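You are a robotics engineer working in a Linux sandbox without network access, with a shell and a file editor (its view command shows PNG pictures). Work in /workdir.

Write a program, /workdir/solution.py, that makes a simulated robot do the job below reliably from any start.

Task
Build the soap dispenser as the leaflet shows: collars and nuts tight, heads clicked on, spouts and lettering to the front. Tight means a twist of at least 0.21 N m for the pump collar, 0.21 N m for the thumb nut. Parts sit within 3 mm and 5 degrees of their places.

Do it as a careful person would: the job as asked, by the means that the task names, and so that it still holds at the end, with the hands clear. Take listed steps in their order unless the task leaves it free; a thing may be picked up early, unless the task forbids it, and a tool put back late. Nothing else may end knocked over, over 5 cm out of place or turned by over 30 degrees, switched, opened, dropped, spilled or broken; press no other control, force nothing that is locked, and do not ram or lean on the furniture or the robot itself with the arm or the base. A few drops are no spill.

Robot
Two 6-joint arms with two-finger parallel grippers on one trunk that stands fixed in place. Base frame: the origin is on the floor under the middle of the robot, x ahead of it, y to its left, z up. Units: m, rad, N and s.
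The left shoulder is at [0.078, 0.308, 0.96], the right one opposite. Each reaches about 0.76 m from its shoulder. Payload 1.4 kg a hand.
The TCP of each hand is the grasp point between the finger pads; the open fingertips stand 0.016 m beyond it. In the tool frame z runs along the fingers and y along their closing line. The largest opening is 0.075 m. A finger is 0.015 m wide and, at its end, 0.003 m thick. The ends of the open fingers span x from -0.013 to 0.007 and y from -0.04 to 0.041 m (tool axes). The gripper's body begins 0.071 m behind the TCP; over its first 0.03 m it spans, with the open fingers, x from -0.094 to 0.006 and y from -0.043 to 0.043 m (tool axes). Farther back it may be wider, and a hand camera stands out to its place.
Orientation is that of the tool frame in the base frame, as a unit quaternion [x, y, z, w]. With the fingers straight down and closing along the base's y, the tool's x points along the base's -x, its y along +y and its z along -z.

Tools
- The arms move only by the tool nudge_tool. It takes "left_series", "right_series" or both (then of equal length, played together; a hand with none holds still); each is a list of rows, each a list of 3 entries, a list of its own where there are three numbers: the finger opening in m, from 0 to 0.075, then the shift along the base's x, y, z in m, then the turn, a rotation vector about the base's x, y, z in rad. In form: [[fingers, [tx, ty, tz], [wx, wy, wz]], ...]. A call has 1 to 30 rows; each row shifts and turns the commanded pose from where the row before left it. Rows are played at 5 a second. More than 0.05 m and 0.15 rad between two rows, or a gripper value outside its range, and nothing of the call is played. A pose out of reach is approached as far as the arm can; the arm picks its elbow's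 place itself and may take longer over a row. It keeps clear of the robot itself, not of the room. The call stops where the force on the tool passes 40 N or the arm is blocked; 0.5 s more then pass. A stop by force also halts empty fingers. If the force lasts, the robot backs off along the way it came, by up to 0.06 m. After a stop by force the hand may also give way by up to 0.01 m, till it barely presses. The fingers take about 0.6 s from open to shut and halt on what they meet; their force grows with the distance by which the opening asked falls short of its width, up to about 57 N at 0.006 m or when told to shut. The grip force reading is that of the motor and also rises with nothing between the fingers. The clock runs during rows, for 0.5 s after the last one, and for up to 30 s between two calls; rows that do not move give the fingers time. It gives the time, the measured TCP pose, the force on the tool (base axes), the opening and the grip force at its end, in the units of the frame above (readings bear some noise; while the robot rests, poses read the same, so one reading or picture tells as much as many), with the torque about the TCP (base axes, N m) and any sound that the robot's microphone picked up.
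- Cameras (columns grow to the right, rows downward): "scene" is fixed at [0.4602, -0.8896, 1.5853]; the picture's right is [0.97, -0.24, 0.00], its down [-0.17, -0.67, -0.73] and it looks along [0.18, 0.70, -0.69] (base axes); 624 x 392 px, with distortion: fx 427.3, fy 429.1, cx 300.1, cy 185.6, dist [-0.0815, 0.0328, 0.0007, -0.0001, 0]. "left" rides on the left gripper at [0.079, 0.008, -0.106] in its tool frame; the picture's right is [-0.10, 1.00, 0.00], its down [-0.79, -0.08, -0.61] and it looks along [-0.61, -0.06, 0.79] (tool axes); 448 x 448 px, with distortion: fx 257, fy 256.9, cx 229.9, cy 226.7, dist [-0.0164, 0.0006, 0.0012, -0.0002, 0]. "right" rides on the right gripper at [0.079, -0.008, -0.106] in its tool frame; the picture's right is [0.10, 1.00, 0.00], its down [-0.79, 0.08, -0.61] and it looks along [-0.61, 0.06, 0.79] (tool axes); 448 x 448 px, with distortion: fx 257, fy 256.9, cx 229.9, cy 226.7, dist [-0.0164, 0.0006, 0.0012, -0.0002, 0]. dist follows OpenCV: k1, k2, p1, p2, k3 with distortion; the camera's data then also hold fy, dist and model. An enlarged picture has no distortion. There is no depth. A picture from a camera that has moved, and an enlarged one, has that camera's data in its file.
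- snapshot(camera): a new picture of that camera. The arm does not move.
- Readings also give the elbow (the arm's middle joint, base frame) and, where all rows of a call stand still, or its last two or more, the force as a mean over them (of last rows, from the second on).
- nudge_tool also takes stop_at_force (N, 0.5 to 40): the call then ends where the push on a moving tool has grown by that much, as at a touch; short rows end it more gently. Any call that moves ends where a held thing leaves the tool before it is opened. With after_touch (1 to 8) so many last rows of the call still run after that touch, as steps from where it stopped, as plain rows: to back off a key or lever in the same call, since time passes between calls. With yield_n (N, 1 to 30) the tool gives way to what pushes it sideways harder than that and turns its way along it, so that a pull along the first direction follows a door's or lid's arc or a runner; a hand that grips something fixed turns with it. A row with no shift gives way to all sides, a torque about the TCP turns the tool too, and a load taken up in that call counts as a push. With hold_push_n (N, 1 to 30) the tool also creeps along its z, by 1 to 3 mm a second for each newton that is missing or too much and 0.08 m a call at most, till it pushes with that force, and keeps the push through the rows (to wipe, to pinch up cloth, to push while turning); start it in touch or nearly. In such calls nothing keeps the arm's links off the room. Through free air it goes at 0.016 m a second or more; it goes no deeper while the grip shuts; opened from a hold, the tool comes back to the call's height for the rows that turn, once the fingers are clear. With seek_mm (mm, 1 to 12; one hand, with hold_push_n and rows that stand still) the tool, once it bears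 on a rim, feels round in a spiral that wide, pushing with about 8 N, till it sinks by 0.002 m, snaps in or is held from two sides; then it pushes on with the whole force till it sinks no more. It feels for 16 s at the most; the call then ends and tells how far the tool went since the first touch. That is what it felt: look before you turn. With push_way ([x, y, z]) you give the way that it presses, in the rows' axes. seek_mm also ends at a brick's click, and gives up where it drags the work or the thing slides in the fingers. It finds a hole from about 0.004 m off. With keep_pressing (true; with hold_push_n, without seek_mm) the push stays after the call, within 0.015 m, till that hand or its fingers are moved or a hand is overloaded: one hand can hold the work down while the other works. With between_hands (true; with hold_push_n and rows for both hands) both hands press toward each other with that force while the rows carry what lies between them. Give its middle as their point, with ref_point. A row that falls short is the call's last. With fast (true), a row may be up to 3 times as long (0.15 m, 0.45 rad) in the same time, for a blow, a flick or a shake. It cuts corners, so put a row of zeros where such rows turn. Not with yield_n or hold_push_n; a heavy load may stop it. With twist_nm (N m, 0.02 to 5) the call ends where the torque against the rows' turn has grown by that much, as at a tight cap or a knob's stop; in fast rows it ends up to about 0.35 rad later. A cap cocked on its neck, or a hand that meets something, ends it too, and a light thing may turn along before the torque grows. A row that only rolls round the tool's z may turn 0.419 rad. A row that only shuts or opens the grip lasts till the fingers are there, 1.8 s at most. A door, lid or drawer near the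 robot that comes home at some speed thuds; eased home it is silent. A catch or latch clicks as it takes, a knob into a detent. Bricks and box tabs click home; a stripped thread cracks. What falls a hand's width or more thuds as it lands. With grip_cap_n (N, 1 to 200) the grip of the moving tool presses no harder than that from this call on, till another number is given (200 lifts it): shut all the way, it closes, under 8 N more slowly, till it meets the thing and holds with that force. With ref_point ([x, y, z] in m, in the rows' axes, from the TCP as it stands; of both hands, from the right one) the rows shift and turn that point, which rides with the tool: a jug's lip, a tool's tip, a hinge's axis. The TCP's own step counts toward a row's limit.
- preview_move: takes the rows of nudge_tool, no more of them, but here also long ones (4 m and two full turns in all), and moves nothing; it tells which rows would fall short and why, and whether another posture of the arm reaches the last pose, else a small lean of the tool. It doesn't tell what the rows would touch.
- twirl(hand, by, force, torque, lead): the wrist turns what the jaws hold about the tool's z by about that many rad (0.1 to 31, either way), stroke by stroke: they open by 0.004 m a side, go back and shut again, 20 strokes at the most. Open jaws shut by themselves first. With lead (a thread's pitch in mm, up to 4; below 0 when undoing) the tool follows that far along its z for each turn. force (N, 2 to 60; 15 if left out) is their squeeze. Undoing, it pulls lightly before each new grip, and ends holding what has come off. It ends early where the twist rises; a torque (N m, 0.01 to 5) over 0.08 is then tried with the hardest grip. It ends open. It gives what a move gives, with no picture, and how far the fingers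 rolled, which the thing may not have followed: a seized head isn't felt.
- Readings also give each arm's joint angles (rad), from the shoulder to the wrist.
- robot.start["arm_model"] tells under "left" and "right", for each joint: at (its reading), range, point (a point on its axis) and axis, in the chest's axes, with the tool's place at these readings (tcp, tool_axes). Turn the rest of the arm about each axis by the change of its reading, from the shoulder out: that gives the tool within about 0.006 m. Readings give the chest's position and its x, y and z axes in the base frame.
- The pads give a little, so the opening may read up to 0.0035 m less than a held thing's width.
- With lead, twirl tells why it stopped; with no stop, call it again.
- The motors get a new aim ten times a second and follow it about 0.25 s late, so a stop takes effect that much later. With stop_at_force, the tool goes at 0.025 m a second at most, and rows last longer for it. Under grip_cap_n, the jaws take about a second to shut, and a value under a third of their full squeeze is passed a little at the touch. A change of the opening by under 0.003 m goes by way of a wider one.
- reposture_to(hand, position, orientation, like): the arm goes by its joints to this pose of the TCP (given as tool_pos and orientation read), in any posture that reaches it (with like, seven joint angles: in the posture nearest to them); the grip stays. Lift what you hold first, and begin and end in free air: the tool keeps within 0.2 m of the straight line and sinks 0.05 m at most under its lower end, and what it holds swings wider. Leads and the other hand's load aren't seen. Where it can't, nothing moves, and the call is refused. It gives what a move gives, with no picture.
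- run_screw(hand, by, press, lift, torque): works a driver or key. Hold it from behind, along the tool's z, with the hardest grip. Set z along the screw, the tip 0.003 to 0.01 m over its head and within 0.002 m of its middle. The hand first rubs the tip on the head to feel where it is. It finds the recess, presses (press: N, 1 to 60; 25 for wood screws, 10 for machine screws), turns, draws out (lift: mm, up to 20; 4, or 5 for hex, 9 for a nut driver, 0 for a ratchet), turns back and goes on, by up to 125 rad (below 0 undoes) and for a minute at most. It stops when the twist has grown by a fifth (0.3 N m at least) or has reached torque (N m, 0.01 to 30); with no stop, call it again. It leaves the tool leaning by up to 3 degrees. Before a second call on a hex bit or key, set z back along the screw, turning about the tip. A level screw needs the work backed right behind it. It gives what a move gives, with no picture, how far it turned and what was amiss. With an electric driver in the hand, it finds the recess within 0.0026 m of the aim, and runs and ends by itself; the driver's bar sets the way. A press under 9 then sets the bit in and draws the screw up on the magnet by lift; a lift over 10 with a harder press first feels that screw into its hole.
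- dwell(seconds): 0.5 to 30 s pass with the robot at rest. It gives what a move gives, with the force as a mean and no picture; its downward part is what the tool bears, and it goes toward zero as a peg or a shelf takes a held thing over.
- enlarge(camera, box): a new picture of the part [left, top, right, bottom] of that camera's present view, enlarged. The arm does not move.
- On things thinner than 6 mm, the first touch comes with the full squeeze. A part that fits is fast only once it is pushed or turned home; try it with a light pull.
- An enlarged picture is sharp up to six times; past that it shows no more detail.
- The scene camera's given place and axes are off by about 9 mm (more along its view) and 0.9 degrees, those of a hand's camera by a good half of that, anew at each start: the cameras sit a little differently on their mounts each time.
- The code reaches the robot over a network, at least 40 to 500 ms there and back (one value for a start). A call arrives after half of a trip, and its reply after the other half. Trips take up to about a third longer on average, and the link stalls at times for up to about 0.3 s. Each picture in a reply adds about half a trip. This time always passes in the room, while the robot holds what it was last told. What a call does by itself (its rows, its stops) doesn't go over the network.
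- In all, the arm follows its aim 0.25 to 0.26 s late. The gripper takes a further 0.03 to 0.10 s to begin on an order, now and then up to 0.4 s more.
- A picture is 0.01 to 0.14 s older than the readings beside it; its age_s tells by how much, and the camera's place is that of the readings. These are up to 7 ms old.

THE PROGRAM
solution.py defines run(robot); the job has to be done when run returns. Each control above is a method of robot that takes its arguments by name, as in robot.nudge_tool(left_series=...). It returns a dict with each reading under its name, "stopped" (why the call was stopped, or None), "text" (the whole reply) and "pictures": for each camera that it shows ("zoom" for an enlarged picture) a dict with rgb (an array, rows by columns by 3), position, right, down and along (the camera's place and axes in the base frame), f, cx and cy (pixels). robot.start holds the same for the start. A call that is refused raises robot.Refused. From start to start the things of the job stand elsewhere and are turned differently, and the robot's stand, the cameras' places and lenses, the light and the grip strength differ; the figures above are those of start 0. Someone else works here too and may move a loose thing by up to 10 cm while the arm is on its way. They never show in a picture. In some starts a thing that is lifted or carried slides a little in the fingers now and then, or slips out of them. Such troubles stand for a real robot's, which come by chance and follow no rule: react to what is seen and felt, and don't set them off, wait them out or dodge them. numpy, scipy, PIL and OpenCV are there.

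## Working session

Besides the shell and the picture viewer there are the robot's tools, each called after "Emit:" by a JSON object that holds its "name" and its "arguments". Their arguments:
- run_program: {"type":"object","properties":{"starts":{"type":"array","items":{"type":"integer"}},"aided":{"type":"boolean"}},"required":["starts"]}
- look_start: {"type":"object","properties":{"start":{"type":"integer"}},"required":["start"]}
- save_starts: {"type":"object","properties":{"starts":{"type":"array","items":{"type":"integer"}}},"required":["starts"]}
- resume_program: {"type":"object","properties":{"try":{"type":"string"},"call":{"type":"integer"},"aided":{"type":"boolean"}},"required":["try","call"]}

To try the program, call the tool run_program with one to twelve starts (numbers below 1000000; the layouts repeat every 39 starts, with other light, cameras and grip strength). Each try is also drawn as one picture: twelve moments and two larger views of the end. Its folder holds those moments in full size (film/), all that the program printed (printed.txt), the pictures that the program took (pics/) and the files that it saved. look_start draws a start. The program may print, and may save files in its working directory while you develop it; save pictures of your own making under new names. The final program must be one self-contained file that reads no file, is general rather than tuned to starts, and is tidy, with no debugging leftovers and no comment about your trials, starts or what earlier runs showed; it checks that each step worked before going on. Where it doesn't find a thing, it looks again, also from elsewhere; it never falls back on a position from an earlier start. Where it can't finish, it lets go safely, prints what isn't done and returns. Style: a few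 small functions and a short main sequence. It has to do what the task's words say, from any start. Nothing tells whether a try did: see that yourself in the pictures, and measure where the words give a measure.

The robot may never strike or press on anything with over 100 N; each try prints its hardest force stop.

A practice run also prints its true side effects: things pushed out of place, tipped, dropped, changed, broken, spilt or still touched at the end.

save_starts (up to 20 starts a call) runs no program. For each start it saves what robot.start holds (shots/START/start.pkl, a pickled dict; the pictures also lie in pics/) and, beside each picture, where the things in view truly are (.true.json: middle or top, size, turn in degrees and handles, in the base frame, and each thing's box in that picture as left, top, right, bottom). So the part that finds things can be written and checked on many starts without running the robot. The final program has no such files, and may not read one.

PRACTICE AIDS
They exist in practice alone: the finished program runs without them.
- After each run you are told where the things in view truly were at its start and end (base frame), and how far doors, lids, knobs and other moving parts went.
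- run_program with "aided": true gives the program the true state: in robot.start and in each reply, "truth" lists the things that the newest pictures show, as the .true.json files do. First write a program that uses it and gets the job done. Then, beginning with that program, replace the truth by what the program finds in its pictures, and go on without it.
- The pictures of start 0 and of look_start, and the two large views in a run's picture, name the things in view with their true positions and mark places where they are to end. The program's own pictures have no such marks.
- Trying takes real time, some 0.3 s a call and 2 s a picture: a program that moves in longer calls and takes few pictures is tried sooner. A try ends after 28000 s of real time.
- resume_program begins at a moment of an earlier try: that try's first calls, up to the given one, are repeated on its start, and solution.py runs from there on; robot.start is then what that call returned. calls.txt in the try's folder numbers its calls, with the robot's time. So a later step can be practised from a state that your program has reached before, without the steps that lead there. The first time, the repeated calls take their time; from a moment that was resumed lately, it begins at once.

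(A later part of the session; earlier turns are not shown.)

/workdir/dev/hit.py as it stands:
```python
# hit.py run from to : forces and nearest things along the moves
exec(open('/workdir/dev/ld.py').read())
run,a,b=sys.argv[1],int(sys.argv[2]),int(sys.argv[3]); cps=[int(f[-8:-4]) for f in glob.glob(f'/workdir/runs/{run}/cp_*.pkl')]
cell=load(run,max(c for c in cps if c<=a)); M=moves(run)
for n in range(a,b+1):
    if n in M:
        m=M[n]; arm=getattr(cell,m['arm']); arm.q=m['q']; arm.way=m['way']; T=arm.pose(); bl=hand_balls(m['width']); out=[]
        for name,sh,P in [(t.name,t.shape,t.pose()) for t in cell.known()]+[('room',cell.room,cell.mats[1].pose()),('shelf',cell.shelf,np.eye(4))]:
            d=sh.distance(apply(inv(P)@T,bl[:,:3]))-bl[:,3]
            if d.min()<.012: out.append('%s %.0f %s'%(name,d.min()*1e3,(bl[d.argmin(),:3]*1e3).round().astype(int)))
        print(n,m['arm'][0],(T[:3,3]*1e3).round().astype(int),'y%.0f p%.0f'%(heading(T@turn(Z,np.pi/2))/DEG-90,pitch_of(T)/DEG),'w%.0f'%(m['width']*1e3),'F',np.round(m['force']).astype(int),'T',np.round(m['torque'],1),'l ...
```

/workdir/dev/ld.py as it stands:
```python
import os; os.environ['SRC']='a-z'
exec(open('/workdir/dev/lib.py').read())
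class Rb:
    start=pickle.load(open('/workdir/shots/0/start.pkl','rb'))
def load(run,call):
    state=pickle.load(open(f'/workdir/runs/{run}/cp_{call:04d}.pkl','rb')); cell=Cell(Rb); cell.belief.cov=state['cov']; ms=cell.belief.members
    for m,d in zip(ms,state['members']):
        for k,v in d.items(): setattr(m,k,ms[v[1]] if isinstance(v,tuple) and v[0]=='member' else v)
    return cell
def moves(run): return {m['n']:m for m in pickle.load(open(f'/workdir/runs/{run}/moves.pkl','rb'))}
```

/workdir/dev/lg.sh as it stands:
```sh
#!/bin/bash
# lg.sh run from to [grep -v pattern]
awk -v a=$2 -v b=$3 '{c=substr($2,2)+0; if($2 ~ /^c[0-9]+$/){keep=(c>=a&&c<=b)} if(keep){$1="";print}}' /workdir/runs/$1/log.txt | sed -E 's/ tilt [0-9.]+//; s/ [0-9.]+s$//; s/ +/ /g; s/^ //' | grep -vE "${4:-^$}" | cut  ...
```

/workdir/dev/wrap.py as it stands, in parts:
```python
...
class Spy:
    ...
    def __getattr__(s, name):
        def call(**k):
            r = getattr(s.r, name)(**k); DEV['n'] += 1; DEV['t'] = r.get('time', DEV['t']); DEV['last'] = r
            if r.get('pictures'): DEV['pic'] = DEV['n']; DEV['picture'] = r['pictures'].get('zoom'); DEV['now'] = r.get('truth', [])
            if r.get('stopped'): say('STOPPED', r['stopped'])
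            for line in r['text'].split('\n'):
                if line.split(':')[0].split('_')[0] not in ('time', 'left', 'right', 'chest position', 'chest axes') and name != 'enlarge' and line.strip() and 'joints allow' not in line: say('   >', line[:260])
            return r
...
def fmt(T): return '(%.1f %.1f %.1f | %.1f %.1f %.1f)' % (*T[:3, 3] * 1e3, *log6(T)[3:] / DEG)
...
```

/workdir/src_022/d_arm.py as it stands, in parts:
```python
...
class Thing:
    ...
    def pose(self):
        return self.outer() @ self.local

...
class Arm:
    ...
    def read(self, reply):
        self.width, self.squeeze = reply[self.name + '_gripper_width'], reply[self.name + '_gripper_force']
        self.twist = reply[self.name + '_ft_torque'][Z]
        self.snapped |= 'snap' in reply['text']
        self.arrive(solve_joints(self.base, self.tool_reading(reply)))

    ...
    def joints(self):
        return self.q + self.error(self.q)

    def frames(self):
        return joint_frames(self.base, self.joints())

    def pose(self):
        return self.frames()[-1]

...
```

```bash
cd /workdir; sed -i "s/and 'joints allow' not in line/and 'joints allow' not in line and 'stops so far' not in line/" dev/wrap.py; sed -i 's/grep -vE "${4:-^$}"/grep -v "stops so far" | grep -vE "${4:-^$}"/' dev/lg.sh; bash dev/lg.sh 022_start43 1276 1330 "fit . (insert|.*refill)" 170; python3 dev/hit.py 022_start43 1290 1300
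```

```text
c1277 sink 6.1 4 True 9 moved (-0.31 -1.38 -7.89 | -0.66 0.76 -0.09) F [-1.7, -2.8, 1.6] T [0.01, 0.01, 0.0]
c1277 push_home
c1282 sink 5.7 2 False 5 moved (0.41 -0.30 -0.79 | 0.04 0.01 -0.10) F [-3.0, -1.7, 4.7] T [0.0, 0.06, -0.02]
c1283 fit l collar 2 OK sc 0.48 tint 1.00 n 27 sur 0.1 moved (0.30 0.18 -0.03 | 0.10 -0.18 0.02) truth [ 4.7 -6.5 -2.1]
c1284 fit r collar 2 OK sc 0.35 tint 1.00 n 122 sur 0.6 moved (-0.12 -0.08 -0.30 | 0.09 -0.15 0.01) truth [ 5.3 -5.8 -1.3]
c1284 SEAT collar 2 True (0.7 0.5 10.2 | -0.3 0.4 0.3) sd [0.3 0.2 0.2] true [401. 16. 885.] yaw -62
c1284 let_go right
c1286 grip 43.7 -> 43.7 0N
c1289 fit r collar 2 OK sc 0.34 tint 1.00 n 236 sur 1.4 moved (-0.08 -0.07 0.09 | -0.02 -0.07 0.08) truth [ 5.1 -5.2 -0.2]
c1289 SEAT collar 2 True (-0.0 -0.0 10.2 | -0.0 -0.1 0.1) sd [0.4 0.3 0.4] true [400. 15. 884.] yaw -62
c1289 screw_down collar 2
c1292 fit l collar 2 OK sc 0.40 tint 1.00 n 361 sur 2.9 moved (0.89 1.06 0.51 | 0.13 -0.16 0.97) truth [ 5.6 -4.2 -0.1]
c1294 fit l collar 2 OK sc 0.44 tint 1.00 n 351 sur 2.1 moved (1.03 -0.86 0.55 | -0.02 -0.13 0.06) truth [ 6.4 -4.7 0. ]
c1300 trim 6 (6.53 -4.33 3.69 | -0.27 -1.55 -0.38) -> (5.06 -3.43 4.60 | 2.68 1.78 -0.39)
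c1300 TROUBLE in screw_down the fingers do not get around the collar 2
c1300 FAILED collar 2 : the fingers do not get around the collar 2
c1300 recover
c1300 withdraw left
c1302 grip 68.7 -> 68.9 0N
c1304 withdraw right
c1306 grip 55.7 -> 55.9 0N
c1306 screw_down collar 2
c1308 fit l collar 2 OK sc 0.40 tint 1.00 n 328 sur 0.8 moved (0.40 1.19 0.22 | 0.08 -0.03 -0.41) truth [ 6.6 -3.7 0.1]
c1310 fit l collar 2 OK sc 0.44 tint 1.00 n 343 sur 1.6 moved (0.31 -0.66 0.42 | -0.06 -0.07 0.73) truth [ 6.8 -4.1 0.2]
c1312 trim 2 (2.92 -1.79 -1.77 | -0.03 -0.73 0.31) -> (0.98 0.23 -0.94 | 0.74 -0.04 0.28)
c1313 grip 0.0 -> 30.5 11N
c1314 stroke left 21 miss (2.73 -1.27 -1.50 | -0.22 0.83 -0.51) F [-3.8, 2.9, 1.5] T [0.07, 0.0, 0.08]
c1316 grip 45.0 -> 44.6 0N
c1318 fit l collar 2 OK sc 0.45 tint 1.00 n 235 sur 2.7 moved (-0.12 -0.06 0.17 | 0.02 -0.11 -0.01) truth [ 5.2 -5.6 -0.5]
c1318 SEAT collar 2 True (-0.0 0.0 8.8 | 0.0 -0.1 -0.0) sd [0.1 0.1 0.3] true [400. 15. 883.] yaw 100
c1319 trim 1 (6.23 0.38 2.14 | 0.21 -1.12 -0.07) -> (1.47 -1.85 2.30 | 0.01 -0.10 -0.21)
c1320 grip 0.0 -> 30.5 11N
c1321 stroke left 21 miss (0.30 -0.33 3.45 | 0.01 0.93 -0.60) F [-4.8, 3.0, -0.4] T [-0.02, -0.08, 0.09]
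c1323 grip 45.0 -> 45.2 0N
c1325 fit l collar 2 OK sc 0.42 tint 1.00 n 221 sur 3.0 moved (0.14 -0.21 -0.08 | 0.16 0.09 0.04) truth [ 4.1 -5.1 -0.2]
c1325 SEAT collar 2 True (0.1 -0.1 7.0 | 0.1 0.1 0.0) sd [0.1 0.1 0.3] true [400. 15. 881.] yaw -99
c1327 trim 2 (3.54 -0.30 1.79 | 0.15 -0.68 -0.17) -> (1.87 -1.16 2.16 | 0.14 -0.29 -0.20)
c1328 grip 0.0 -> 30.9 8N
c1329 stroke left 21 miss (-0.93 -0.51 2.00 | -0.20 1.07 -0.75) F [-6.4, 4.1, -0.3] T [-0.04, -0.07, 0.1]
1290 r [ 270 -341 1072] y0 p15 w44 F [ 1  1 -3] T [-0.  -0.1 -0.1] lag [  0 -18 -15  14  12   4] 
1291 l [396  -2 932] y60 p14 w57 F [-7  7 -3] T [-0.1  0.  -0. ] lag [ -2  51 -31  -8  30  16] 
1293 l [399  12 892] y61 p14 w57 F [ 0 -2  2] T [0.  0.1 0.1] lag [  3  44  -1 -32  31 -13] purple refill 12 [  5 -30  14]; insert 2 11 [  5 -30  14]
1295 l [403   7 895] y62 p14 w57 F [ 4 -4  1] T [ 0. -0.  0.] lag [ -1  12   3 -16   8   0] 
1296 l [400   9 891] y62 p14 w57 F [ 5 -4  2] T [ 0.   0.  -0.1] lag [  1   9  -5 -21   9   2] purple refill 12 [  5 -30  14]
1297 l [400   9 896] y61 p14 w57 F [0 0 0] T [-0.  -0.  -0.1] lag [  2  24  -9 -18   8   2] 
1298 l [400   9 891] y61 p14 w57 F [ 4 -4  2] T [ 0.   0.  -0.1] lag [  1  14 -13 -13   9   3] 
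1299 l [401  11 898] y62 p14 w57 F [ 2 -3  2] T [ 0.  -0.   0.1] lag [ -2  40 -30  -5   6  -2] 
1300 l [399  10 891] y61 p13 w57 F [ 4 -4  1] T [ 0. -0.  0.] lag [  0  15 -15 -14  10  -2] 
```

```bash
cd /workdir; bash dev/lg.sh 022_start43 1395 1475 "fit . (insert|.*refill)" 170
```

```text
c1397 trim 5 (-0.34 2.37 -9.24 | -0.02 -0.36 1.18) -> (1.02 0.63 -1.34 | -0.19 -0.67 0.03)
c1399 fit l collar 3 OK sc 0.45 tint 1.00 n 35 sur 6.7 moved (0.17 1.24 -1.93 | -0.07 0.39 0.10) truth [ 3.4 -4.2 -1.2]
c1400 fit r collar 3 OK sc 0.38 tint 1.00 n 165 sur 3.4 moved (-0.00 -0.02 0.05 | 0.09 -0.16 0.00) truth [ 4.7 -4.5 -0.6]
c1400 SEAT collar 3 True (0.4 -0.3 20.0 | -0.4 0.6 -0.1) sd [0.3 0.2 0.2] true [408. -54. 895.] yaw -71
c1403 trim 3 (0.30 0.74 -0.97 | 0.87 -1.12 0.06) -> (-0.11 0.12 0.05 | 0.50 -0.85 0.01)
c1404 fit r collar 3 OK sc 0.37 tint 1.00 n 157 sur 3.0 moved (-0.03 -0.03 0.03 | 0.05 -0.08 -0.01) truth [ 5.2 -4.9 -0.4]
c1404 SEAT collar 3 True (0.8 0.1 19.2 | -0.2 0.3 -0.0) sd [0.4 0.3 0.2] true [408. -53. 894.] yaw -71
c1404 trim 0 (-0.18 0.27 -0.16 | 0.54 -0.74 0.04)
c1414 sink 7.2 4 False 10 moved (3.37 1.68 -4.42 | 0.23 -0.25 -0.08) F [-2.5, -1.4, 7.6] T [0.03, 0.0, -0.01]
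c1415 fit l collar 3 OK sc 0.66 tint 1.00 n 31 sur 4.6 moved (-1.76 -0.41 -1.07 | -0.23 0.48 0.04) truth [ 4.5 -5.9 0.3]
c1416 fit r collar 3 OK sc 0.39 tint 1.00 n 124 sur 10.9 moved (0.54 0.32 1.18 | 0.25 -0.42 -0.02) truth [ 5. -5.5 -1.1]
c1416 SEAT collar 3 True (2.4 1.7 12.6 | -0.5 0.5 -0.0) sd [0.3 0.2 0.2] true [411. -51. 888.] yaw -71
c1416 push_home
c1421 sink 8.1 2 False 5 moved (-0.65 0.84 -0.16 | 0.09 0.02 0.16) F [-4.2, -3.4, 5.7] T [-0.02, 0.04, 0.03]
c1422 fit l collar 3 OK sc 0.67 tint 1.00 n 27 sur 4.0 moved (-0.10 -0.51 1.49 | 0.26 -0.59 -0.04) truth [ 4.2 -5. -0.1]
c1423 fit r collar 3 OK sc 0.40 tint 1.00 n 123 sur 0.6 moved (-0.04 -0.05 -0.25 | 0.17 -0.27 -0.02) truth [ 5.1 -5. -0.8]
c1423 SEAT collar 3 True (2.5 1.8 13.0 | -0.1 -0.3 0.1) sd [0.3 0.2 0.2] true [411. -51. 888.] yaw -71
c1430 sink 8.5 5 False 7 moved (-0.91 0.08 -0.48 | -0.01 0.23 0.07) F [-2.8, -2.8, 8.3] T [-0.04, 0.0, -0.02]
c1431 fit l collar 3 OK sc 0.66 tint 1.00 n 30 sur 0.4 moved (0.41 0.11 0.30 | 0.17 -0.32 -0.01) truth [ 4.4 -5.8 -1. ]
c1432 fit r collar 3 OK sc 0.40 tint 1.00 n 124 sur 0.3 moved (-0.04 -0.04 -0.05 | -0.08 0.13 -0.01) truth [ 5.4 -5.5 -1. ]
c1432 SEAT collar 3 True (2.7 1.9 12.9 | -0.1 -0.4 0.2) sd [0.3 0.2 0.2] true [411. -50. 888.] yaw -71
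c1441 sink 8.4 8 False 9 moved (-1.46 -0.53 -0.78 | -0.12 0.32 0.03) F [-3.4, -2.4, 11.5] T [-0.01, 0.0, -0.03]
c1442 fit l collar 3 OK sc 0.66 tint 1.00 n 31 sur 0.6 moved (0.54 0.17 0.34 | 0.21 -0.41 0.03) truth [ 4.3 -6. -0.5]
c1443 fit r collar 3 OK sc 0.40 tint 1.00 n 125 sur 0.6 moved (-0.08 -0.07 -0.09 | -0.17 0.29 0.01) truth [ 5. -5.8 -0.1]
c1443 SEAT collar 3 True (2.5 1.8 12.9 | -0.2 -0.2 0.2) sd [0.3 0.2 0.2] true [411. -50. 887.] yaw -71
c1443 TROUBLE in push_home the collar 3 sticks 13 mm above its seat
c1443 FAILED collar 3 : the collar 3 sticks 13 mm above its seat
c1443 recover
c1443 withdraw left
c1445 grip 69.0 -> 69.2 0N
c1445 withdraw right
c1448 plan collar 3 right w29 z13 yaw 36 pitch 37 slack 0.86 -> yaw 36 pitch 38 slack 0.95 final
c1448 enter right
c1450 fit r collar 3 OK sc 0.48 tint 1.00 n 291 sur 0.6 moved (-0.04 -0.04 0.04 | -0.10 0.18 0.00) truth [ 5.8 -6. 0.9]
c1450 post_observer right
c1452 fit l bracket OK sc 0.57 tint 1.00 n 412 sur 8.6 moved (-0.24 1.92 -0.39 | -0.08 -0.07 0.56) truth [ 5.4 -3.9 0.1]
c1452 fit l collar 3 BAD none moved (0.00 0.00 0.00 | 0.00 0.00 0.00) truth [ 5.8 -5.8 0.9]
c1453 fit r bracket OK sc 0.38 tint 0.95 n 483 sur 11.2 moved (0.48 -1.00 0.51 | 0.25 -0.04 -0.17) truth [ 5.5 -5.1 0.1]
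c1453 fit r collar 3 OK sc 0.34 tint 1.00 n 79 sur 0.5 moved (0.02 0.01 -0.08 | -0.05 0.09 -0.01) truth [ 5.1 -5.7 0.8]
c1453 SEAT collar 3 True (-4.5 -1.7 53.6 | -0.5 0.9 -0.1) sd [0.6 0.4 0.3] true [405. -54. 927.] yaw -71
c1457 trim 4 (4.17 2.17 -6.70 | 0.57 -0.83 0.05) -> (1.18 -0.02 -2.49 | 0.74 -0.35 0.06)
c1459 fit l collar 3 OK sc 0.47 tint 1.00 n 30 sur 1.5 moved (0.66 -0.25 0.85 | 0.04 -0.23 -0.06) truth [ 4.5 -4.3 0.6]
c1460 fit r collar 3 OK sc 0.34 tint 1.00 n 191 sur 0.3 moved (-0.01 -0.01 0.00 | -0.02 0.04 0.00) truth [ 4.6 -4.7 -0.1]
c1460 SEAT collar 3 True (1.1 0.2 22.8 | -0.2 -0.1 0.1) sd [0.3 0.2 0.2] true [410. -52. 897.] yaw -71
c1461 trim 1 (0.03 0.39 -3.81 | 0.85 -0.78 -0.08) -> (0.41 -0.42 -1.06 | 0.60 -0.77 -0.18)
c1462 fit r collar 3 OK sc 0.36 tint 1.00 n 161 sur 0.1 moved (-0.01 -0.01 0.00 | 0.00 0.01 -0.01) truth [ 4.4 -5. 0.2]
c1462 SEAT collar 3 True (0.7 0.7 20.0 | -0.2 0.2 0.2) sd [0.4 0.3 0.2] true [410. -51. 894.] yaw -71
c1462 trim 0 (0.07 -0.31 -1.04 | 0.62 -0.72 -0.20)
c1466 sink 8.1 4 True 4 moved (-1.24 0.30 -9.62 | -0.67 0.88 0.11) F [-1.9, -2.2, 1.1] T [-0.02, 0.01, 0.01]
c1466 push_home
c1473 sink 5.9 2 False 7 moved (0.50 0.90 -1.42 | -0.10 -0.03 -0.03) F [-7.0, -5.5, 5.6] T [0.02, 0.0, 0.04]
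c1474 fit l collar 3 OK sc 0.61 tint 1.00 n 27 sur 6.4 moved (0.96 -0.29 2.00 | 0.31 -0.74 -0.06) truth [ 4.3 -3.9 -0.3]
c1475 fit r collar 3 OK sc 0.41 tint 1.00 n 111 sur 0.9 moved (-0.14 -0.09 -0.31 | 0.10 -0.16 -0.01) truth [ 4.8 -3.9 -0.7]
c1475 SEAT collar 3 True (0.9 0.8 10.1 | -0.6 0.5 0.2) sd [0.3 0.2 0.2] true [410. -51. 885.] yaw -71
c1475 let_go right
```

```bash
cd /workdir; bash dev/lg.sh 022_start42 296 440 "fit |grip |withdraw|recover|TROUBLE" 170; python3 dev/hit.py 022_start42 304 362
```

```text
c297 sink 4.6 2 False 6 moved (1.62 2.29 -1.15 | 0.10 0.14 0.17) F [-1.3, 0.0, 7.0] T [0.14, 0.09, 0.07]
c299 SEAT orange refill True (1.9 0.4 -0.9 | -0.5 -0.6 0.4) sd [0.5 0.2 0.3] true [404. -80. 817.] yaw 88
c299 let_go left
c304 SEAT orange refill True (0.3 0.2 -0.4 | 0.0 0.5 0.3) sd [0.4 0.4 0.5] true [404. -81. 817.] yaw 87
c304 CHECKPOINT orange refill
c304 plan purple refill left w42 z88 yaw 8 pitch 42 slack 0.33 -> yaw -40 pitch 42 slack 0.56 (348.7 580.9 774.1 | 83.7 39.0 39.0)
c304 pick left purple refill
c315 trim 6 (-2.43 -3.75 -4.40 | -0.22 0.56 -0.04) -> (-4.96 -1.39 -11.47 | 0.97 0.72 0.86)
c315 FAILED purple refill : the fingers do not get around the purple refill
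c320 plan purple refill left w42 z62 yaw 8 pitch 42 slack 0.67 -> yaw -40 pitch 42 slack 0.47 (348.6 580.9 774.1 | 83.7 39.0 39.0)
c320 pick left purple refill
c326 trim 2 (-1.47 -1.28 -1.98 | 0.09 0.34 0.21) -> (0.55 -0.19 -1.40 | 0.71 -0.14 0.54)
c329 set_down left
c330 STOPPED stopped in row 18 (left hand): the arm was blocked; the commanded pose is now the measured one
c330 > the left forearm leant on something, up to 10 N
c330 > stopped in row 18 (left hand): the arm was blocked; the commanded pose is now the measured one
c330 FAILED purple refill : the left arm was stopped: stopped in row 18 (left hand): the arm was blocked; the commanded pose is now the measured one
c333 plan purple refill left w41 z62 yaw -39 pitch 41 slack 0.24 -> yaw -40 pitch 42 slack 0.46 (348.6 580.9 774.1 | 83.7 39.0 39.0)
c333 set_down left
c338 STOPPED stopped in row 2 (left hand): the arm was blocked; the commanded pose is now the measured one
c338 > the left forearm leant on something, up to 10 N
c338 > stopped in row 2 (left hand): the arm was blocked; the commanded pose is now the measured one
c338 FAILED purple refill : the left arm was stopped: stopped in row 2 (left hand): the arm was blocked; the commanded pose is now the measured one
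c340 STOPPED stopped in row 4 (left hand): the arm was blocked; the commanded pose is now the measured one
c340 > the left forearm leant on something, up to 13 N
c340 > stopped in row 4 (left hand): the arm was blocked; the commanded pose is now the measured one
c343 plan purple refill left w41 z62 yaw -40 pitch 42 slack 0.46 -> yaw -40 pitch 42 slack 0.46 (348.6 580.9 774.1 | 83.7 39.0 39.0)
c343 set_down left
c344 STOPPED stopped in row 3 (left hand): the arm was blocked; the commanded pose is now the measured one
c344 > the left forearm leant on something, up to 12 N
c344 > stopped in row 3 (left hand): the arm was blocked; the commanded pose is now the measured one
c344 FAILED purple refill : the left arm was stopped: stopped in row 3 (left hand): the arm was blocked; the commanded pose is now the measured one
c347 plan purple refill left w41 z62 yaw -40 pitch 41 slack 0.46 -> yaw -40 pitch 42 slack 0.46 (348.6 580.9 774.1 | 83.7 39.0 39.0)
c347 set_down left
c356 sink 20.0 2 False 6 moved (-2.03 0.62 -3.22 | -0.38 0.42 0.05) F [-2.9, -4.1, 5.5] T [0.17, 0.11, 0.01]
c356 let_go left
c357 > the left forearm leant on something, up to 5 N
c358 > the left forearm leant on something, up to 5 N
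c359 > the left forearm leant on something, up to 12 N
c360 plan purple refill left w23 z119 yaw -41 pitch -29 slack 0.57 -> yaw -79 pitch 62 slack 0.76 final
c360 pick left purple refill
c361 STOPPED stopped in row 4 (left hand): the force on the tool passed its limit at 40 N (the readings are from after the stop); the commanded pose is now the measured o
c361 > the left forearm leant on something, up to 8 N
c361 > stopped in row 4 (left hand): the force on the tool passed its limit at 40 N (the readings are from after the stop); the commanded pose is now the measured one
c361 FAILED purple refill : the left arm was stopped: stopped in row 4 (left hand): the force on the tool passed its limit at 40 N (the readings are from after the stop);
c365 plan purple refill left w23 z119 yaw -41 pitch -29 slack 0.57 -> yaw -79 pitch 62 slack 0.76 final
c365 pick left purple refill
c374 trim 5 (0.56 1.12 5.78 | 0.59 -0.39 -0.41) -> (-0.87 -0.84 0.82 | 0.18 -0.12 -0.49)
c377 enter left
c380 post_observer left
c383 SEAT purple refill True (-4.3 1.4 29.7 | -0.7 1.0 0.5) sd [0.3 0.5 0.3] true [403. -11. 848.] yaw -93
c386 SEAT purple refill True (-5.8 3.2 21.7 | 0.7 1.2 0.6) sd [0.2 0.3 0.2] true [403. -11. 840.] yaw -93
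c393 trim 6 (3.23 -3.23 2.04 | -0.51 -0.93 -0.05) -> (-1.04 0.16 -0.60 | 0.26 -0.23 0.15)
c394 SEAT purple refill True (0.5 -2.7 27.3 | -0.9 -0.2 -0.4) sd [0.2 0.5 0.2] true [407. -16. 845.] yaw -94
c400 trim 6 (1.83 1.42 -2.34 | 0.47 -0.56 0.35) -> (-1.69 1.75 -1.33 | 0.54 -0.04 0.19)
c401 SEAT purple refill True (1.9 -3.2 27.6 | -1.0 -0.6 -0.3) sd [0.2 0.5 0.2] true [408. -16. 846.] yaw -94
c404 trim 3 (0.50 1.99 -2.63 | 0.65 -0.24 0.31) -> (0.00 0.39 0.57 | 0.41 -0.24 0.00)
c406 SEAT purple refill True (-0.6 -1.0 25.1 | -0.5 0.0 -0.1) sd [0.2 0.3 0.2] true [406. -14. 843.] yaw -94
c410 trim 4 (2.06 0.08 -0.11 | 0.21 -0.50 0.10) -> (-0.27 -0.15 1.02 | 0.23 -0.21 -0.09)
c411 SEAT purple refill True (-0.2 -0.7 24.7 | -0.4 -0.1 0.1) sd [0.2 0.4 0.2] true [407. -14. 843.] yaw -94
c417 trim 6 (1.57 -0.11 0.29 | 0.20 -0.37 -0.13) -> (-1.11 0.32 1.12 | 0.33 -0.02 -0.22)
c418 SEAT purple refill True (0.6 -0.8 24.6 | -0.5 -0.2 0.2) sd [0.2 0.4 0.2] true [408. -14. 843.] yaw -94
c418 trim 0 (0.74 0.12 0.40 | 0.31 -0.20 -0.16)
c420 sink 8.6 4 True 2 moved (2.58 -0.98 -17.46 | 0.59 0.74 0.05) F [-2.4, 1.3, 2.0] T [0.01, 0.01, 0.03]
c420 push_home
c426 sink 3.9 2 False 5 moved (4.08 -0.46 -0.64 | -3.31 1.88 -0.19) F [-7.5, 5.0, 10.5] T [0.29, -0.03, 0.38]
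c428 SEAT purple refill True (-0.3 -0.8 -0.1 | -0.6 2.9 -0.4) sd [0.3 0.6 0.2] true [410. -14. 818.] yaw -93
c428 let_go left
c433 SEAT purple refill True (-0.3 -0.1 -0.9 | -0.2 -0.2 0.4) sd [0.4 0.5 0.3] true [406. -13. 817.] yaw -93
c433 CHECKPOINT purple refill
c433 plan green refill left w48 z62 yaw 59 pitch 30 slack 0.39 -> yaw -40 pitch 30 slack 0.56 (349.3 579.9 771.1 | 31.3 86.0 -31.3)
c433 pick left green refill
306 l [678 381 828] y9 p41 w68 F [-2  0  2] T [ 0.   0.1 -0.1] lag [ -4  34  -4 -13   5   7] 
308 l [700 384 781] y8 p42 w68 F [-12  -2   2] T [-0.  0.  0.] lag [ -7  29 -13 -18  -2 -13] purple refill 11 [  5 -36  14]
310 l [698 383 778] y8 p41 w68 F [-7 -1  0] T [-0. -0.  0.] lag [  0 -12  13 -19   5  -4] purple refill 11 [  3 -38 -13]
311 l [703 381 787] y7 p42 w68 F [-7 -1  0] T [-0. -0.  0.] lag [  4  -5  24 -13   2  -5] purple refill 12 [ 5 36 14]
312 l [693 383 767] y8 p38 w68 F [ 2  0 -2] T [0. 0. 0.] lag [  1 -29  14 -27  -7  -2] purple refill 10 [  0 -40 -30]; room 5 [  5 -36  14]
313 l [705 384 793] y8 p42 w68 F [1 0 0] T [ 0.  -0.   0.1] lag [ 1 18 -7 14 -1 -4] purple refill 12 [  4 -37  -3]
314 l [693 379 769] y7 p39 w68 F [11  1 -2] T [-0.   0.1 -0. ] lag [  4 -10 -21  -3   8  -5] purple refill 11 [-3 36 13]; room 7 [ 5 36 14]
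315 l [704 382 791] y7 p42 w68 F [ 0 -1  0] T [ 0.  -0.1  0. ] lag [ 5 14 -3  9 -4 -2] 
316 l [704 382 790] y7 p42 w68 F [-4 -2 -1] T [-0.  -0.1  0. ] lag [ 5 -8  6 -9 -2 -5] 
317 l [704 381 790] y7 p42 w75 F [-5 -1  0] T [ 0. -0. -0.] lag [ 6 -8  5 -8 -3 -6] 
318 l [695 381 822] y7 p42 w75 F [10  2 -2] T [-0.  0. -0.] lag [  4 -37  16 -14   1  -2] 
319 r [ 270 -341 1072] y-0 p15 w38 F [ 2 -1  2] T [-0. -0. -0.] lag [ 3 -2  4 -4  1 -3] 
320 r [ 270 -341 1072] y-0 p15 w50 F [ 0 -1  2] T [-0.  0. -0.] lag [-2 -4  5 -5  4  1] 
321 l [655 376 835] y8 p42 w68 F [10  2 -1] T [ 0.   0.1 -0.1] lag [ -6 -40  22 -18  11  10] 
323 l [674 380 780] y8 p42 w68 F [-9 -1  2] T [-0.   0.1 -0. ] lag [  0  26 -15 -15  -2  -3] purple refill 11 [  5 -36  14]
325 l [672 380 780] y8 p41 w68 F [-4 -1 -1] T [ 0. -0.  0.] lag [ 2 -1 -5 -2 -2 -4] purple refill 11 [  5 -36  14]
326 l [672 378 780] y8 p41 w68 F [-2  0  0] T [ 0.  0. -0.] lag [ 4 -4  1 -6 -3 -4] 
327 l [672 378 780] y8 p41 w41 F [4 0 0] T [0.  0.1 0. ] lag [ 4 -2 -3 -2 -3 -4] purple refill -1 [  3 -25 -13]
328 l [672 379 803] y8 p41 w41 F [ 0 -1 -4] T [ 0.  -0.1  0. ] lag [  3 -42 -12   5  -2  -3] purple refill -2 [  5 -22  14]
331 l [382 548 950] y-39 p41 w41 F [ 0 -1 -1] T [0. 0. 0.] lag [  3  -7  13 -16  -3  -2] 
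332 r [ 270 -341 1072] y-0 p15 w50 F [-1  0 -2] T [ 0. -0.  0.] lag [ 3 -2 -6  3 -2 -9] 
333 r [ 270 -341 1072] y-0 p15 w62 F [-2 -1 -2] T [ 0. -0.  0.] lag [ 3 -2 -5  2 -2 -9] 
334 l [388 548 815] y-40 p41 w41 F [0 1 2] T [ 0.   0.1 -0. ] lag [-10  56  -6  -4 -20   2] 
336 l [391 549 794] y-40 p42 w41 F [-2 -1  2] T [ 0.1  0.1 -0.1] lag [-10  52  -8 -14 -20  14] 
337 l [389 551 794] y-40 p42 w41 F [ 0 -2  0] T [0. 0. 0.] lag [-3 36 -9  2 -4 -3] 
339 l [389 551 794] y-40 p42 w41 F [0 0 0] T [-0. -0. -0.] lag [  2   3 -10   5  -4  -4] 
341 l [389 549 814] y-40 p42 w41 F [-1 -2  1] T [-0.  0.  0.] lag [ 2  1 -7  2 -3 -3] 
342 r [ 270 -341 1072] y-0 p16 w62 F [0 0 0] T [ 0. -0.  0.] lag [-1  1 -6  5  3 -6] 
343 r [ 270 -341 1072] y-0 p16 w74 F [ 0 -1  0] T [ 0. -0. -0.] lag [ 0  1 -6  5  2 -6] 
345 l [389 549 812] y-40 p41 w41 F [-1 -2 -1] T [ 0. -0.  0.] lag [ 1  1 -7  1 -3 -2] 
346 r [ 270 -341 1072] y-0 p16 w74 F [ 0  0 -1] T [ 0.  0. -0.] lag [ 0 -2 -6  3  1 -6] 
347 r [ 270 -341 1072] y-0 p16 w74 F [0 0 0] T [-0.  0. -0.] lag [ 0 -2 -6  3  1 -6] 
348 l [389 546 806] y-41 p42 w41 F [-2  1  2] T [ 0.  0. -0.] lag [ -7  26  10 -14 -19  15] 
350 l [389 547 786] y-40 p42 w41 F [-1  0  2] T [-0.  0. -0.] lag [ -2  28  11 -14  -6  12] 
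351 l [388 547 783] y-40 p41 w41 F [-3 -4  2] T [ 0.1  0.1 -0. ] lag [ 0 27 -5 -2 -5 -2] 
352 l [387 547 783] y-40 p41 w41 F [-3 -4  4] T [0.1 0.1 0. ] lag [ 0 33 -6  0 -4  0] 
353 l [387 547 783] y-40 p41 w41 F [-2 -5  4] T [0.2 0.1 0. ] lag [ 1 38 -7  1 -4 -2] 
354 l [387 547 783] y-40 p42 w41 F [-3 -4  5] T [0.2 0.1 0. ] lag [ 1 41 -6  0 -1 -2] 
355 l [387 547 783] y-40 p41 w41 F [-4 -7  4] T [0.1 0.1 0. ] lag [ 2 47 -4  1  3 -2] 
356 l [387 548 783] y-40 p41 w41 F [-3 -4  6] T [0.2 0.1 0. ] lag [ 2 50  0  0 13  0] 
357 l [388 548 784] y-40 p41 w41 F [0 0 0] T [0.1 0.2 0. ] lag [ 3  1 -3 -3 -3 -1] 
358 l [388 547 784] y-40 p41 w64 F [-1 -2 -1] T [-0.  0.  0.] lag [ 3  4 -7  2 -4 -5] 
359 l [367 534 829] y-42 p42 w64 F [ 1 -4 -5] T [-0.2  0.2  0. ] lag [ 45 -56 -32 -53  -4 -11] 
362 l [365 525 876] y-43 p42 w49 F [1 0 3] T [-0.  0. -0.] lag [ 1 -4 -6 13 -3  0] 
```

View /workdir/runs/022_start42/film.png

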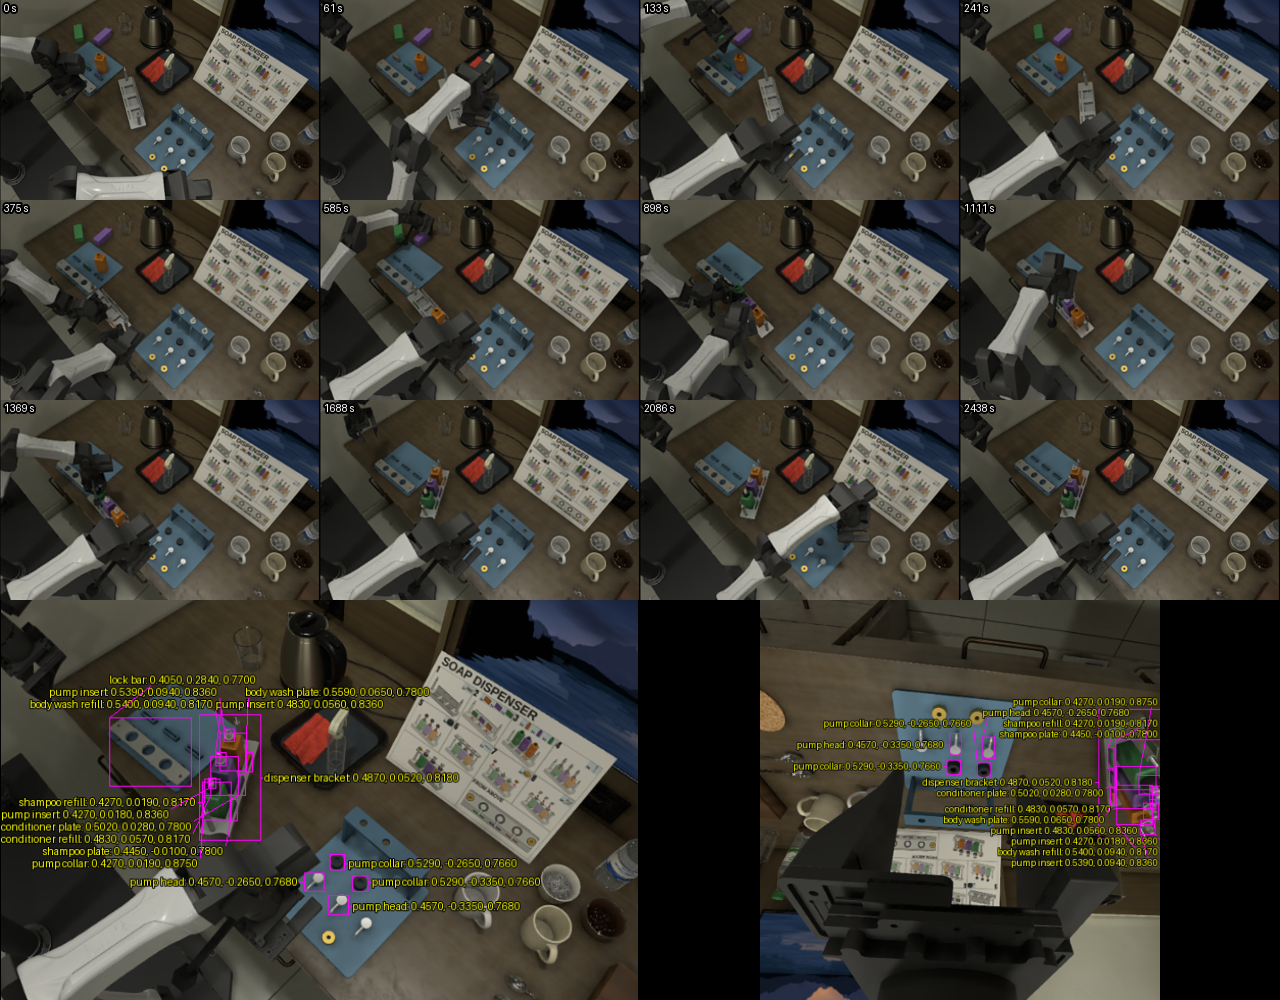

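```bash
cd /workdir; bash dev/lg.sh 022_start42 755 830 "fit . (insert|.*refill)|grip 4|withdraw|recover|TROUBLE|trim" 170; cat > dev/t7.py <<'E'
exec(open('/workdir/dev/ld.py').read())
run='022_start42'; cell=load(run,304); M=moves(run); arm=cell.left; print(fmt(cell.mats[1].pose()))
for n in 331,334,337,350,359,362:
    arm.q=M[n]['q']; F=arm.frames(); print(n,arm.joints().round(2),(F[2:,:3,3]*1e3).round().astype(int).tolist())
E
python3 dev/t7.py; ls runs/022_start42/film
```

```text
c757 fit l collar 1 OK sc 0.42 tint 1.00 n 361 sur 2.2 moved (2.30 -1.89 0.27 | 0.13 -0.32 -0.54) truth [ 0.1 -5.2 1.1]
c759 fit l collar 1 OK sc 0.43 tint 1.00 n 341 sur 1.0 moved (0.10 0.50 0.29 | 0.04 -0.12 -0.96) truth [ 0.1 -4.8 1.2]
c766 grip 0.0 -> 31.2 10N
c767 stroke left 21 miss (0.09 1.38 3.88 | 0.02 -0.48 -0.53) F [-6.0, 2.7, 3.5] T [0.04, 0.05, 0.08]
c771 fit l collar 1 OK sc 0.49 tint 1.00 n 205 sur 2.5 moved (-0.08 -0.04 0.17 | 0.15 -0.12 -0.02) truth [-1.2 -4.1 0.4]
c771 SEAT collar 1 True (-0.0 0.0 8.5 | 0.1 -0.1 -0.0) sd [0.1 0.2 0.2] true [411. 54. 883.] yaw 120
c775 grip 0.0 -> 31.2 7N
c776 stroke left 21 miss (1.16 1.49 8.72 | -0.17 -0.92 -0.37) F [-6.8, 3.0, 2.3] T [-0.03, -0.01, 0.08]
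c780 fit l collar 1 OK sc 0.48 tint 1.00 n 193 sur 2.1 moved (-0.05 -0.05 0.10 | 0.15 -0.10 -0.02) truth [-1.5 -5.3 0.8]
c780 SEAT collar 1 True (-0.0 0.0 6.9 | 0.1 -0.1 -0.0) sd [0.1 0.2 0.2] true [411. 55. 881.] yaw -78
c784 grip 0.0 -> 30.0 10N
c785 stroke left 21 miss (0.69 0.56 8.21 | -0.33 -0.87 -0.40) F [-5.9, 4.2, 1.1] T [0.04, -0.05, 0.06]
c789 fit l collar 1 OK sc 0.47 tint 1.00 n 191 sur 1.9 moved (-0.14 -0.02 0.10 | 0.11 -0.13 -0.03) truth [-1.1 -5.6 0.2]
c789 SEAT collar 1 True (-0.1 0.0 5.3 | 0.1 -0.1 -0.0) sd [0.1 0.2 0.2] true [411. 55. 880.] yaw 84
c793 grip 0.0 -> 31.8 9N
c794 stroke left 21 miss (0.13 -0.64 5.36 | -0.21 -0.58 -0.56) F [-5.0, 3.0, 2.9] T [0.04, 0.03, 0.07]
c798 fit l collar 1 OK sc 0.47 tint 1.00 n 192 sur 2.7 moved (0.14 -0.08 -0.12 | 0.21 0.02 -0.01) truth [-2.4 -5.4 0.4]
c798 SEAT collar 1 True (0.1 -0.0 3.5 | 0.1 0.0 -0.0) sd [0.1 0.2 0.2] true [411. 55. 878.] yaw -113
c802 grip 0.0 -> 30.5 8N
c803 stroke left 21 miss (-2.66 -2.13 7.55 | -0.81 0.06 -0.34) F [-7.6, 2.9, 0.8] T [0.06, -0.16, 0.12]
c807 fit l collar 1 OK sc 0.45 tint 1.00 n 191 sur 1.8 moved (0.00 -0.06 0.27 | 0.16 -0.02 -0.01) truth [-1.2 -5.2 0.9]
c807 SEAT collar 1 True (0.0 -0.0 2.1 | 0.1 -0.0 -0.0) sd [0.1 0.2 0.3] true [410. 55. 876.] yaw 50
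c811 grip 0.0 -> 30.6 12N
c812 stroke left 21 miss (-4.91 -3.92 6.37 | -0.77 0.03 -0.93) F [-6.8, 3.6, 2.1] T [-0.01, -0.06, 0.17]
c816 grip 0.0 -> 48.8 50N
c822 TIGHTEN False 0.08 7 (3.76 -0.61 2.58 | -0.39 -0.78 -10.25) F [-1.2, -1.6, -4.0] T [-0.09, 0.04, 0.12]
c826 fit l collar 1 BAD sc 0.04 tint 1.00 n 89 sur 3.6 moved (0.00 0.00 0.00 | 0.00 0.00 0.00) truth [-10.3 19.8 -3.8]
c826 SEAT collar 1 False (0.0 0.0 0.4 | 0.0 0.0 0.0) sd [0.2 0.2 0.7] true [419. 30. 879.] yaw 67
c827 fit l collar 1 BAD sc 0.10 tint 1.00 n 73 sur 3.1 moved (0.00 0.00 0.00 | 0.00 0.00 0.00) truth [-10.3 19.8 -3.8]
c827 SEAT collar 1 False (0.0 0.0 0.4 | 0.0 0.0 0.0) sd [0.6 0.6 2.8] true [419. 30. 879.] yaw 67
c827 FAILED collar 1 : lost sight of the collar 1
c829 grip 60.9 -> 60.6 1N
(586.8 -341.0 757.6 | -0.3 0.3 -0.6)
331 [ 0.84  0.49 -0.19 -0.32 -0.72 -1.52] [[156, 408, 1192], [324, 597, 1177], [325, 598, 1103], [325, 598, 1103], [382, 548, 949]]
334 [ 0.84  0.65  0.13 -0.82 -0.72 -1.53] [[180, 433, 1171], [325, 593, 1041], [328, 596, 967], [328, 596, 967], [387, 547, 813]]
337 [ 0.84  0.7   0.13 -0.87 -0.72 -1.53] [[187, 441, 1162], [327, 597, 1021], [329, 599, 947], [329, 599, 947], [388, 551, 793]]
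350 [ 0.83  0.72  0.13 -0.87 -0.72 -1.52] [[191, 444, 1158], [330, 597, 1012], [331, 598, 938], [331, 598, 938], [388, 546, 785]]
359 [ 0.85  0.66  0.04 -0.57 -0.72 -1.6 ] [[180, 438, 1168], [328, 608, 1054], [321, 600, 981], [321, 600, 981], [366, 535, 828]]
362 [ 0.84  0.63 -0.09 -0.33 -0.73 -1.61] [[177, 432, 1173], [338, 612, 1097], [327, 600, 1025], [327, 600, 1025], [364, 525, 875]]
00_0s.png
01_61s.png
02_133s.png
03_241s.png
04_375s.png
05_585s.png
06_898s.png
07_1111s.png
08_1369s.png
09_1688s.png
10_2086s.png
11_2438s.png
```

```bash
cd /workdir; python3 - <<'E'
import cv2,numpy as np
ims=[cv2.resize(cv2.imread(f'/workdir/shots/{k}/pics/000_scene.png'),None,fx=.8,fy=.8) for k in range(12)]
ims=[cv2.resize(i,(499,314)) for i in ims]
ims=[np.clip(255*(i/255)**.7,0,255).astype(np.uint8) for i in ims]
cv2.imwrite('dev/v.png',np.vstack([np.hstack(ims[k:k+4]) for k in range(0,12,4)]))
E
```

```text
(no output)
```

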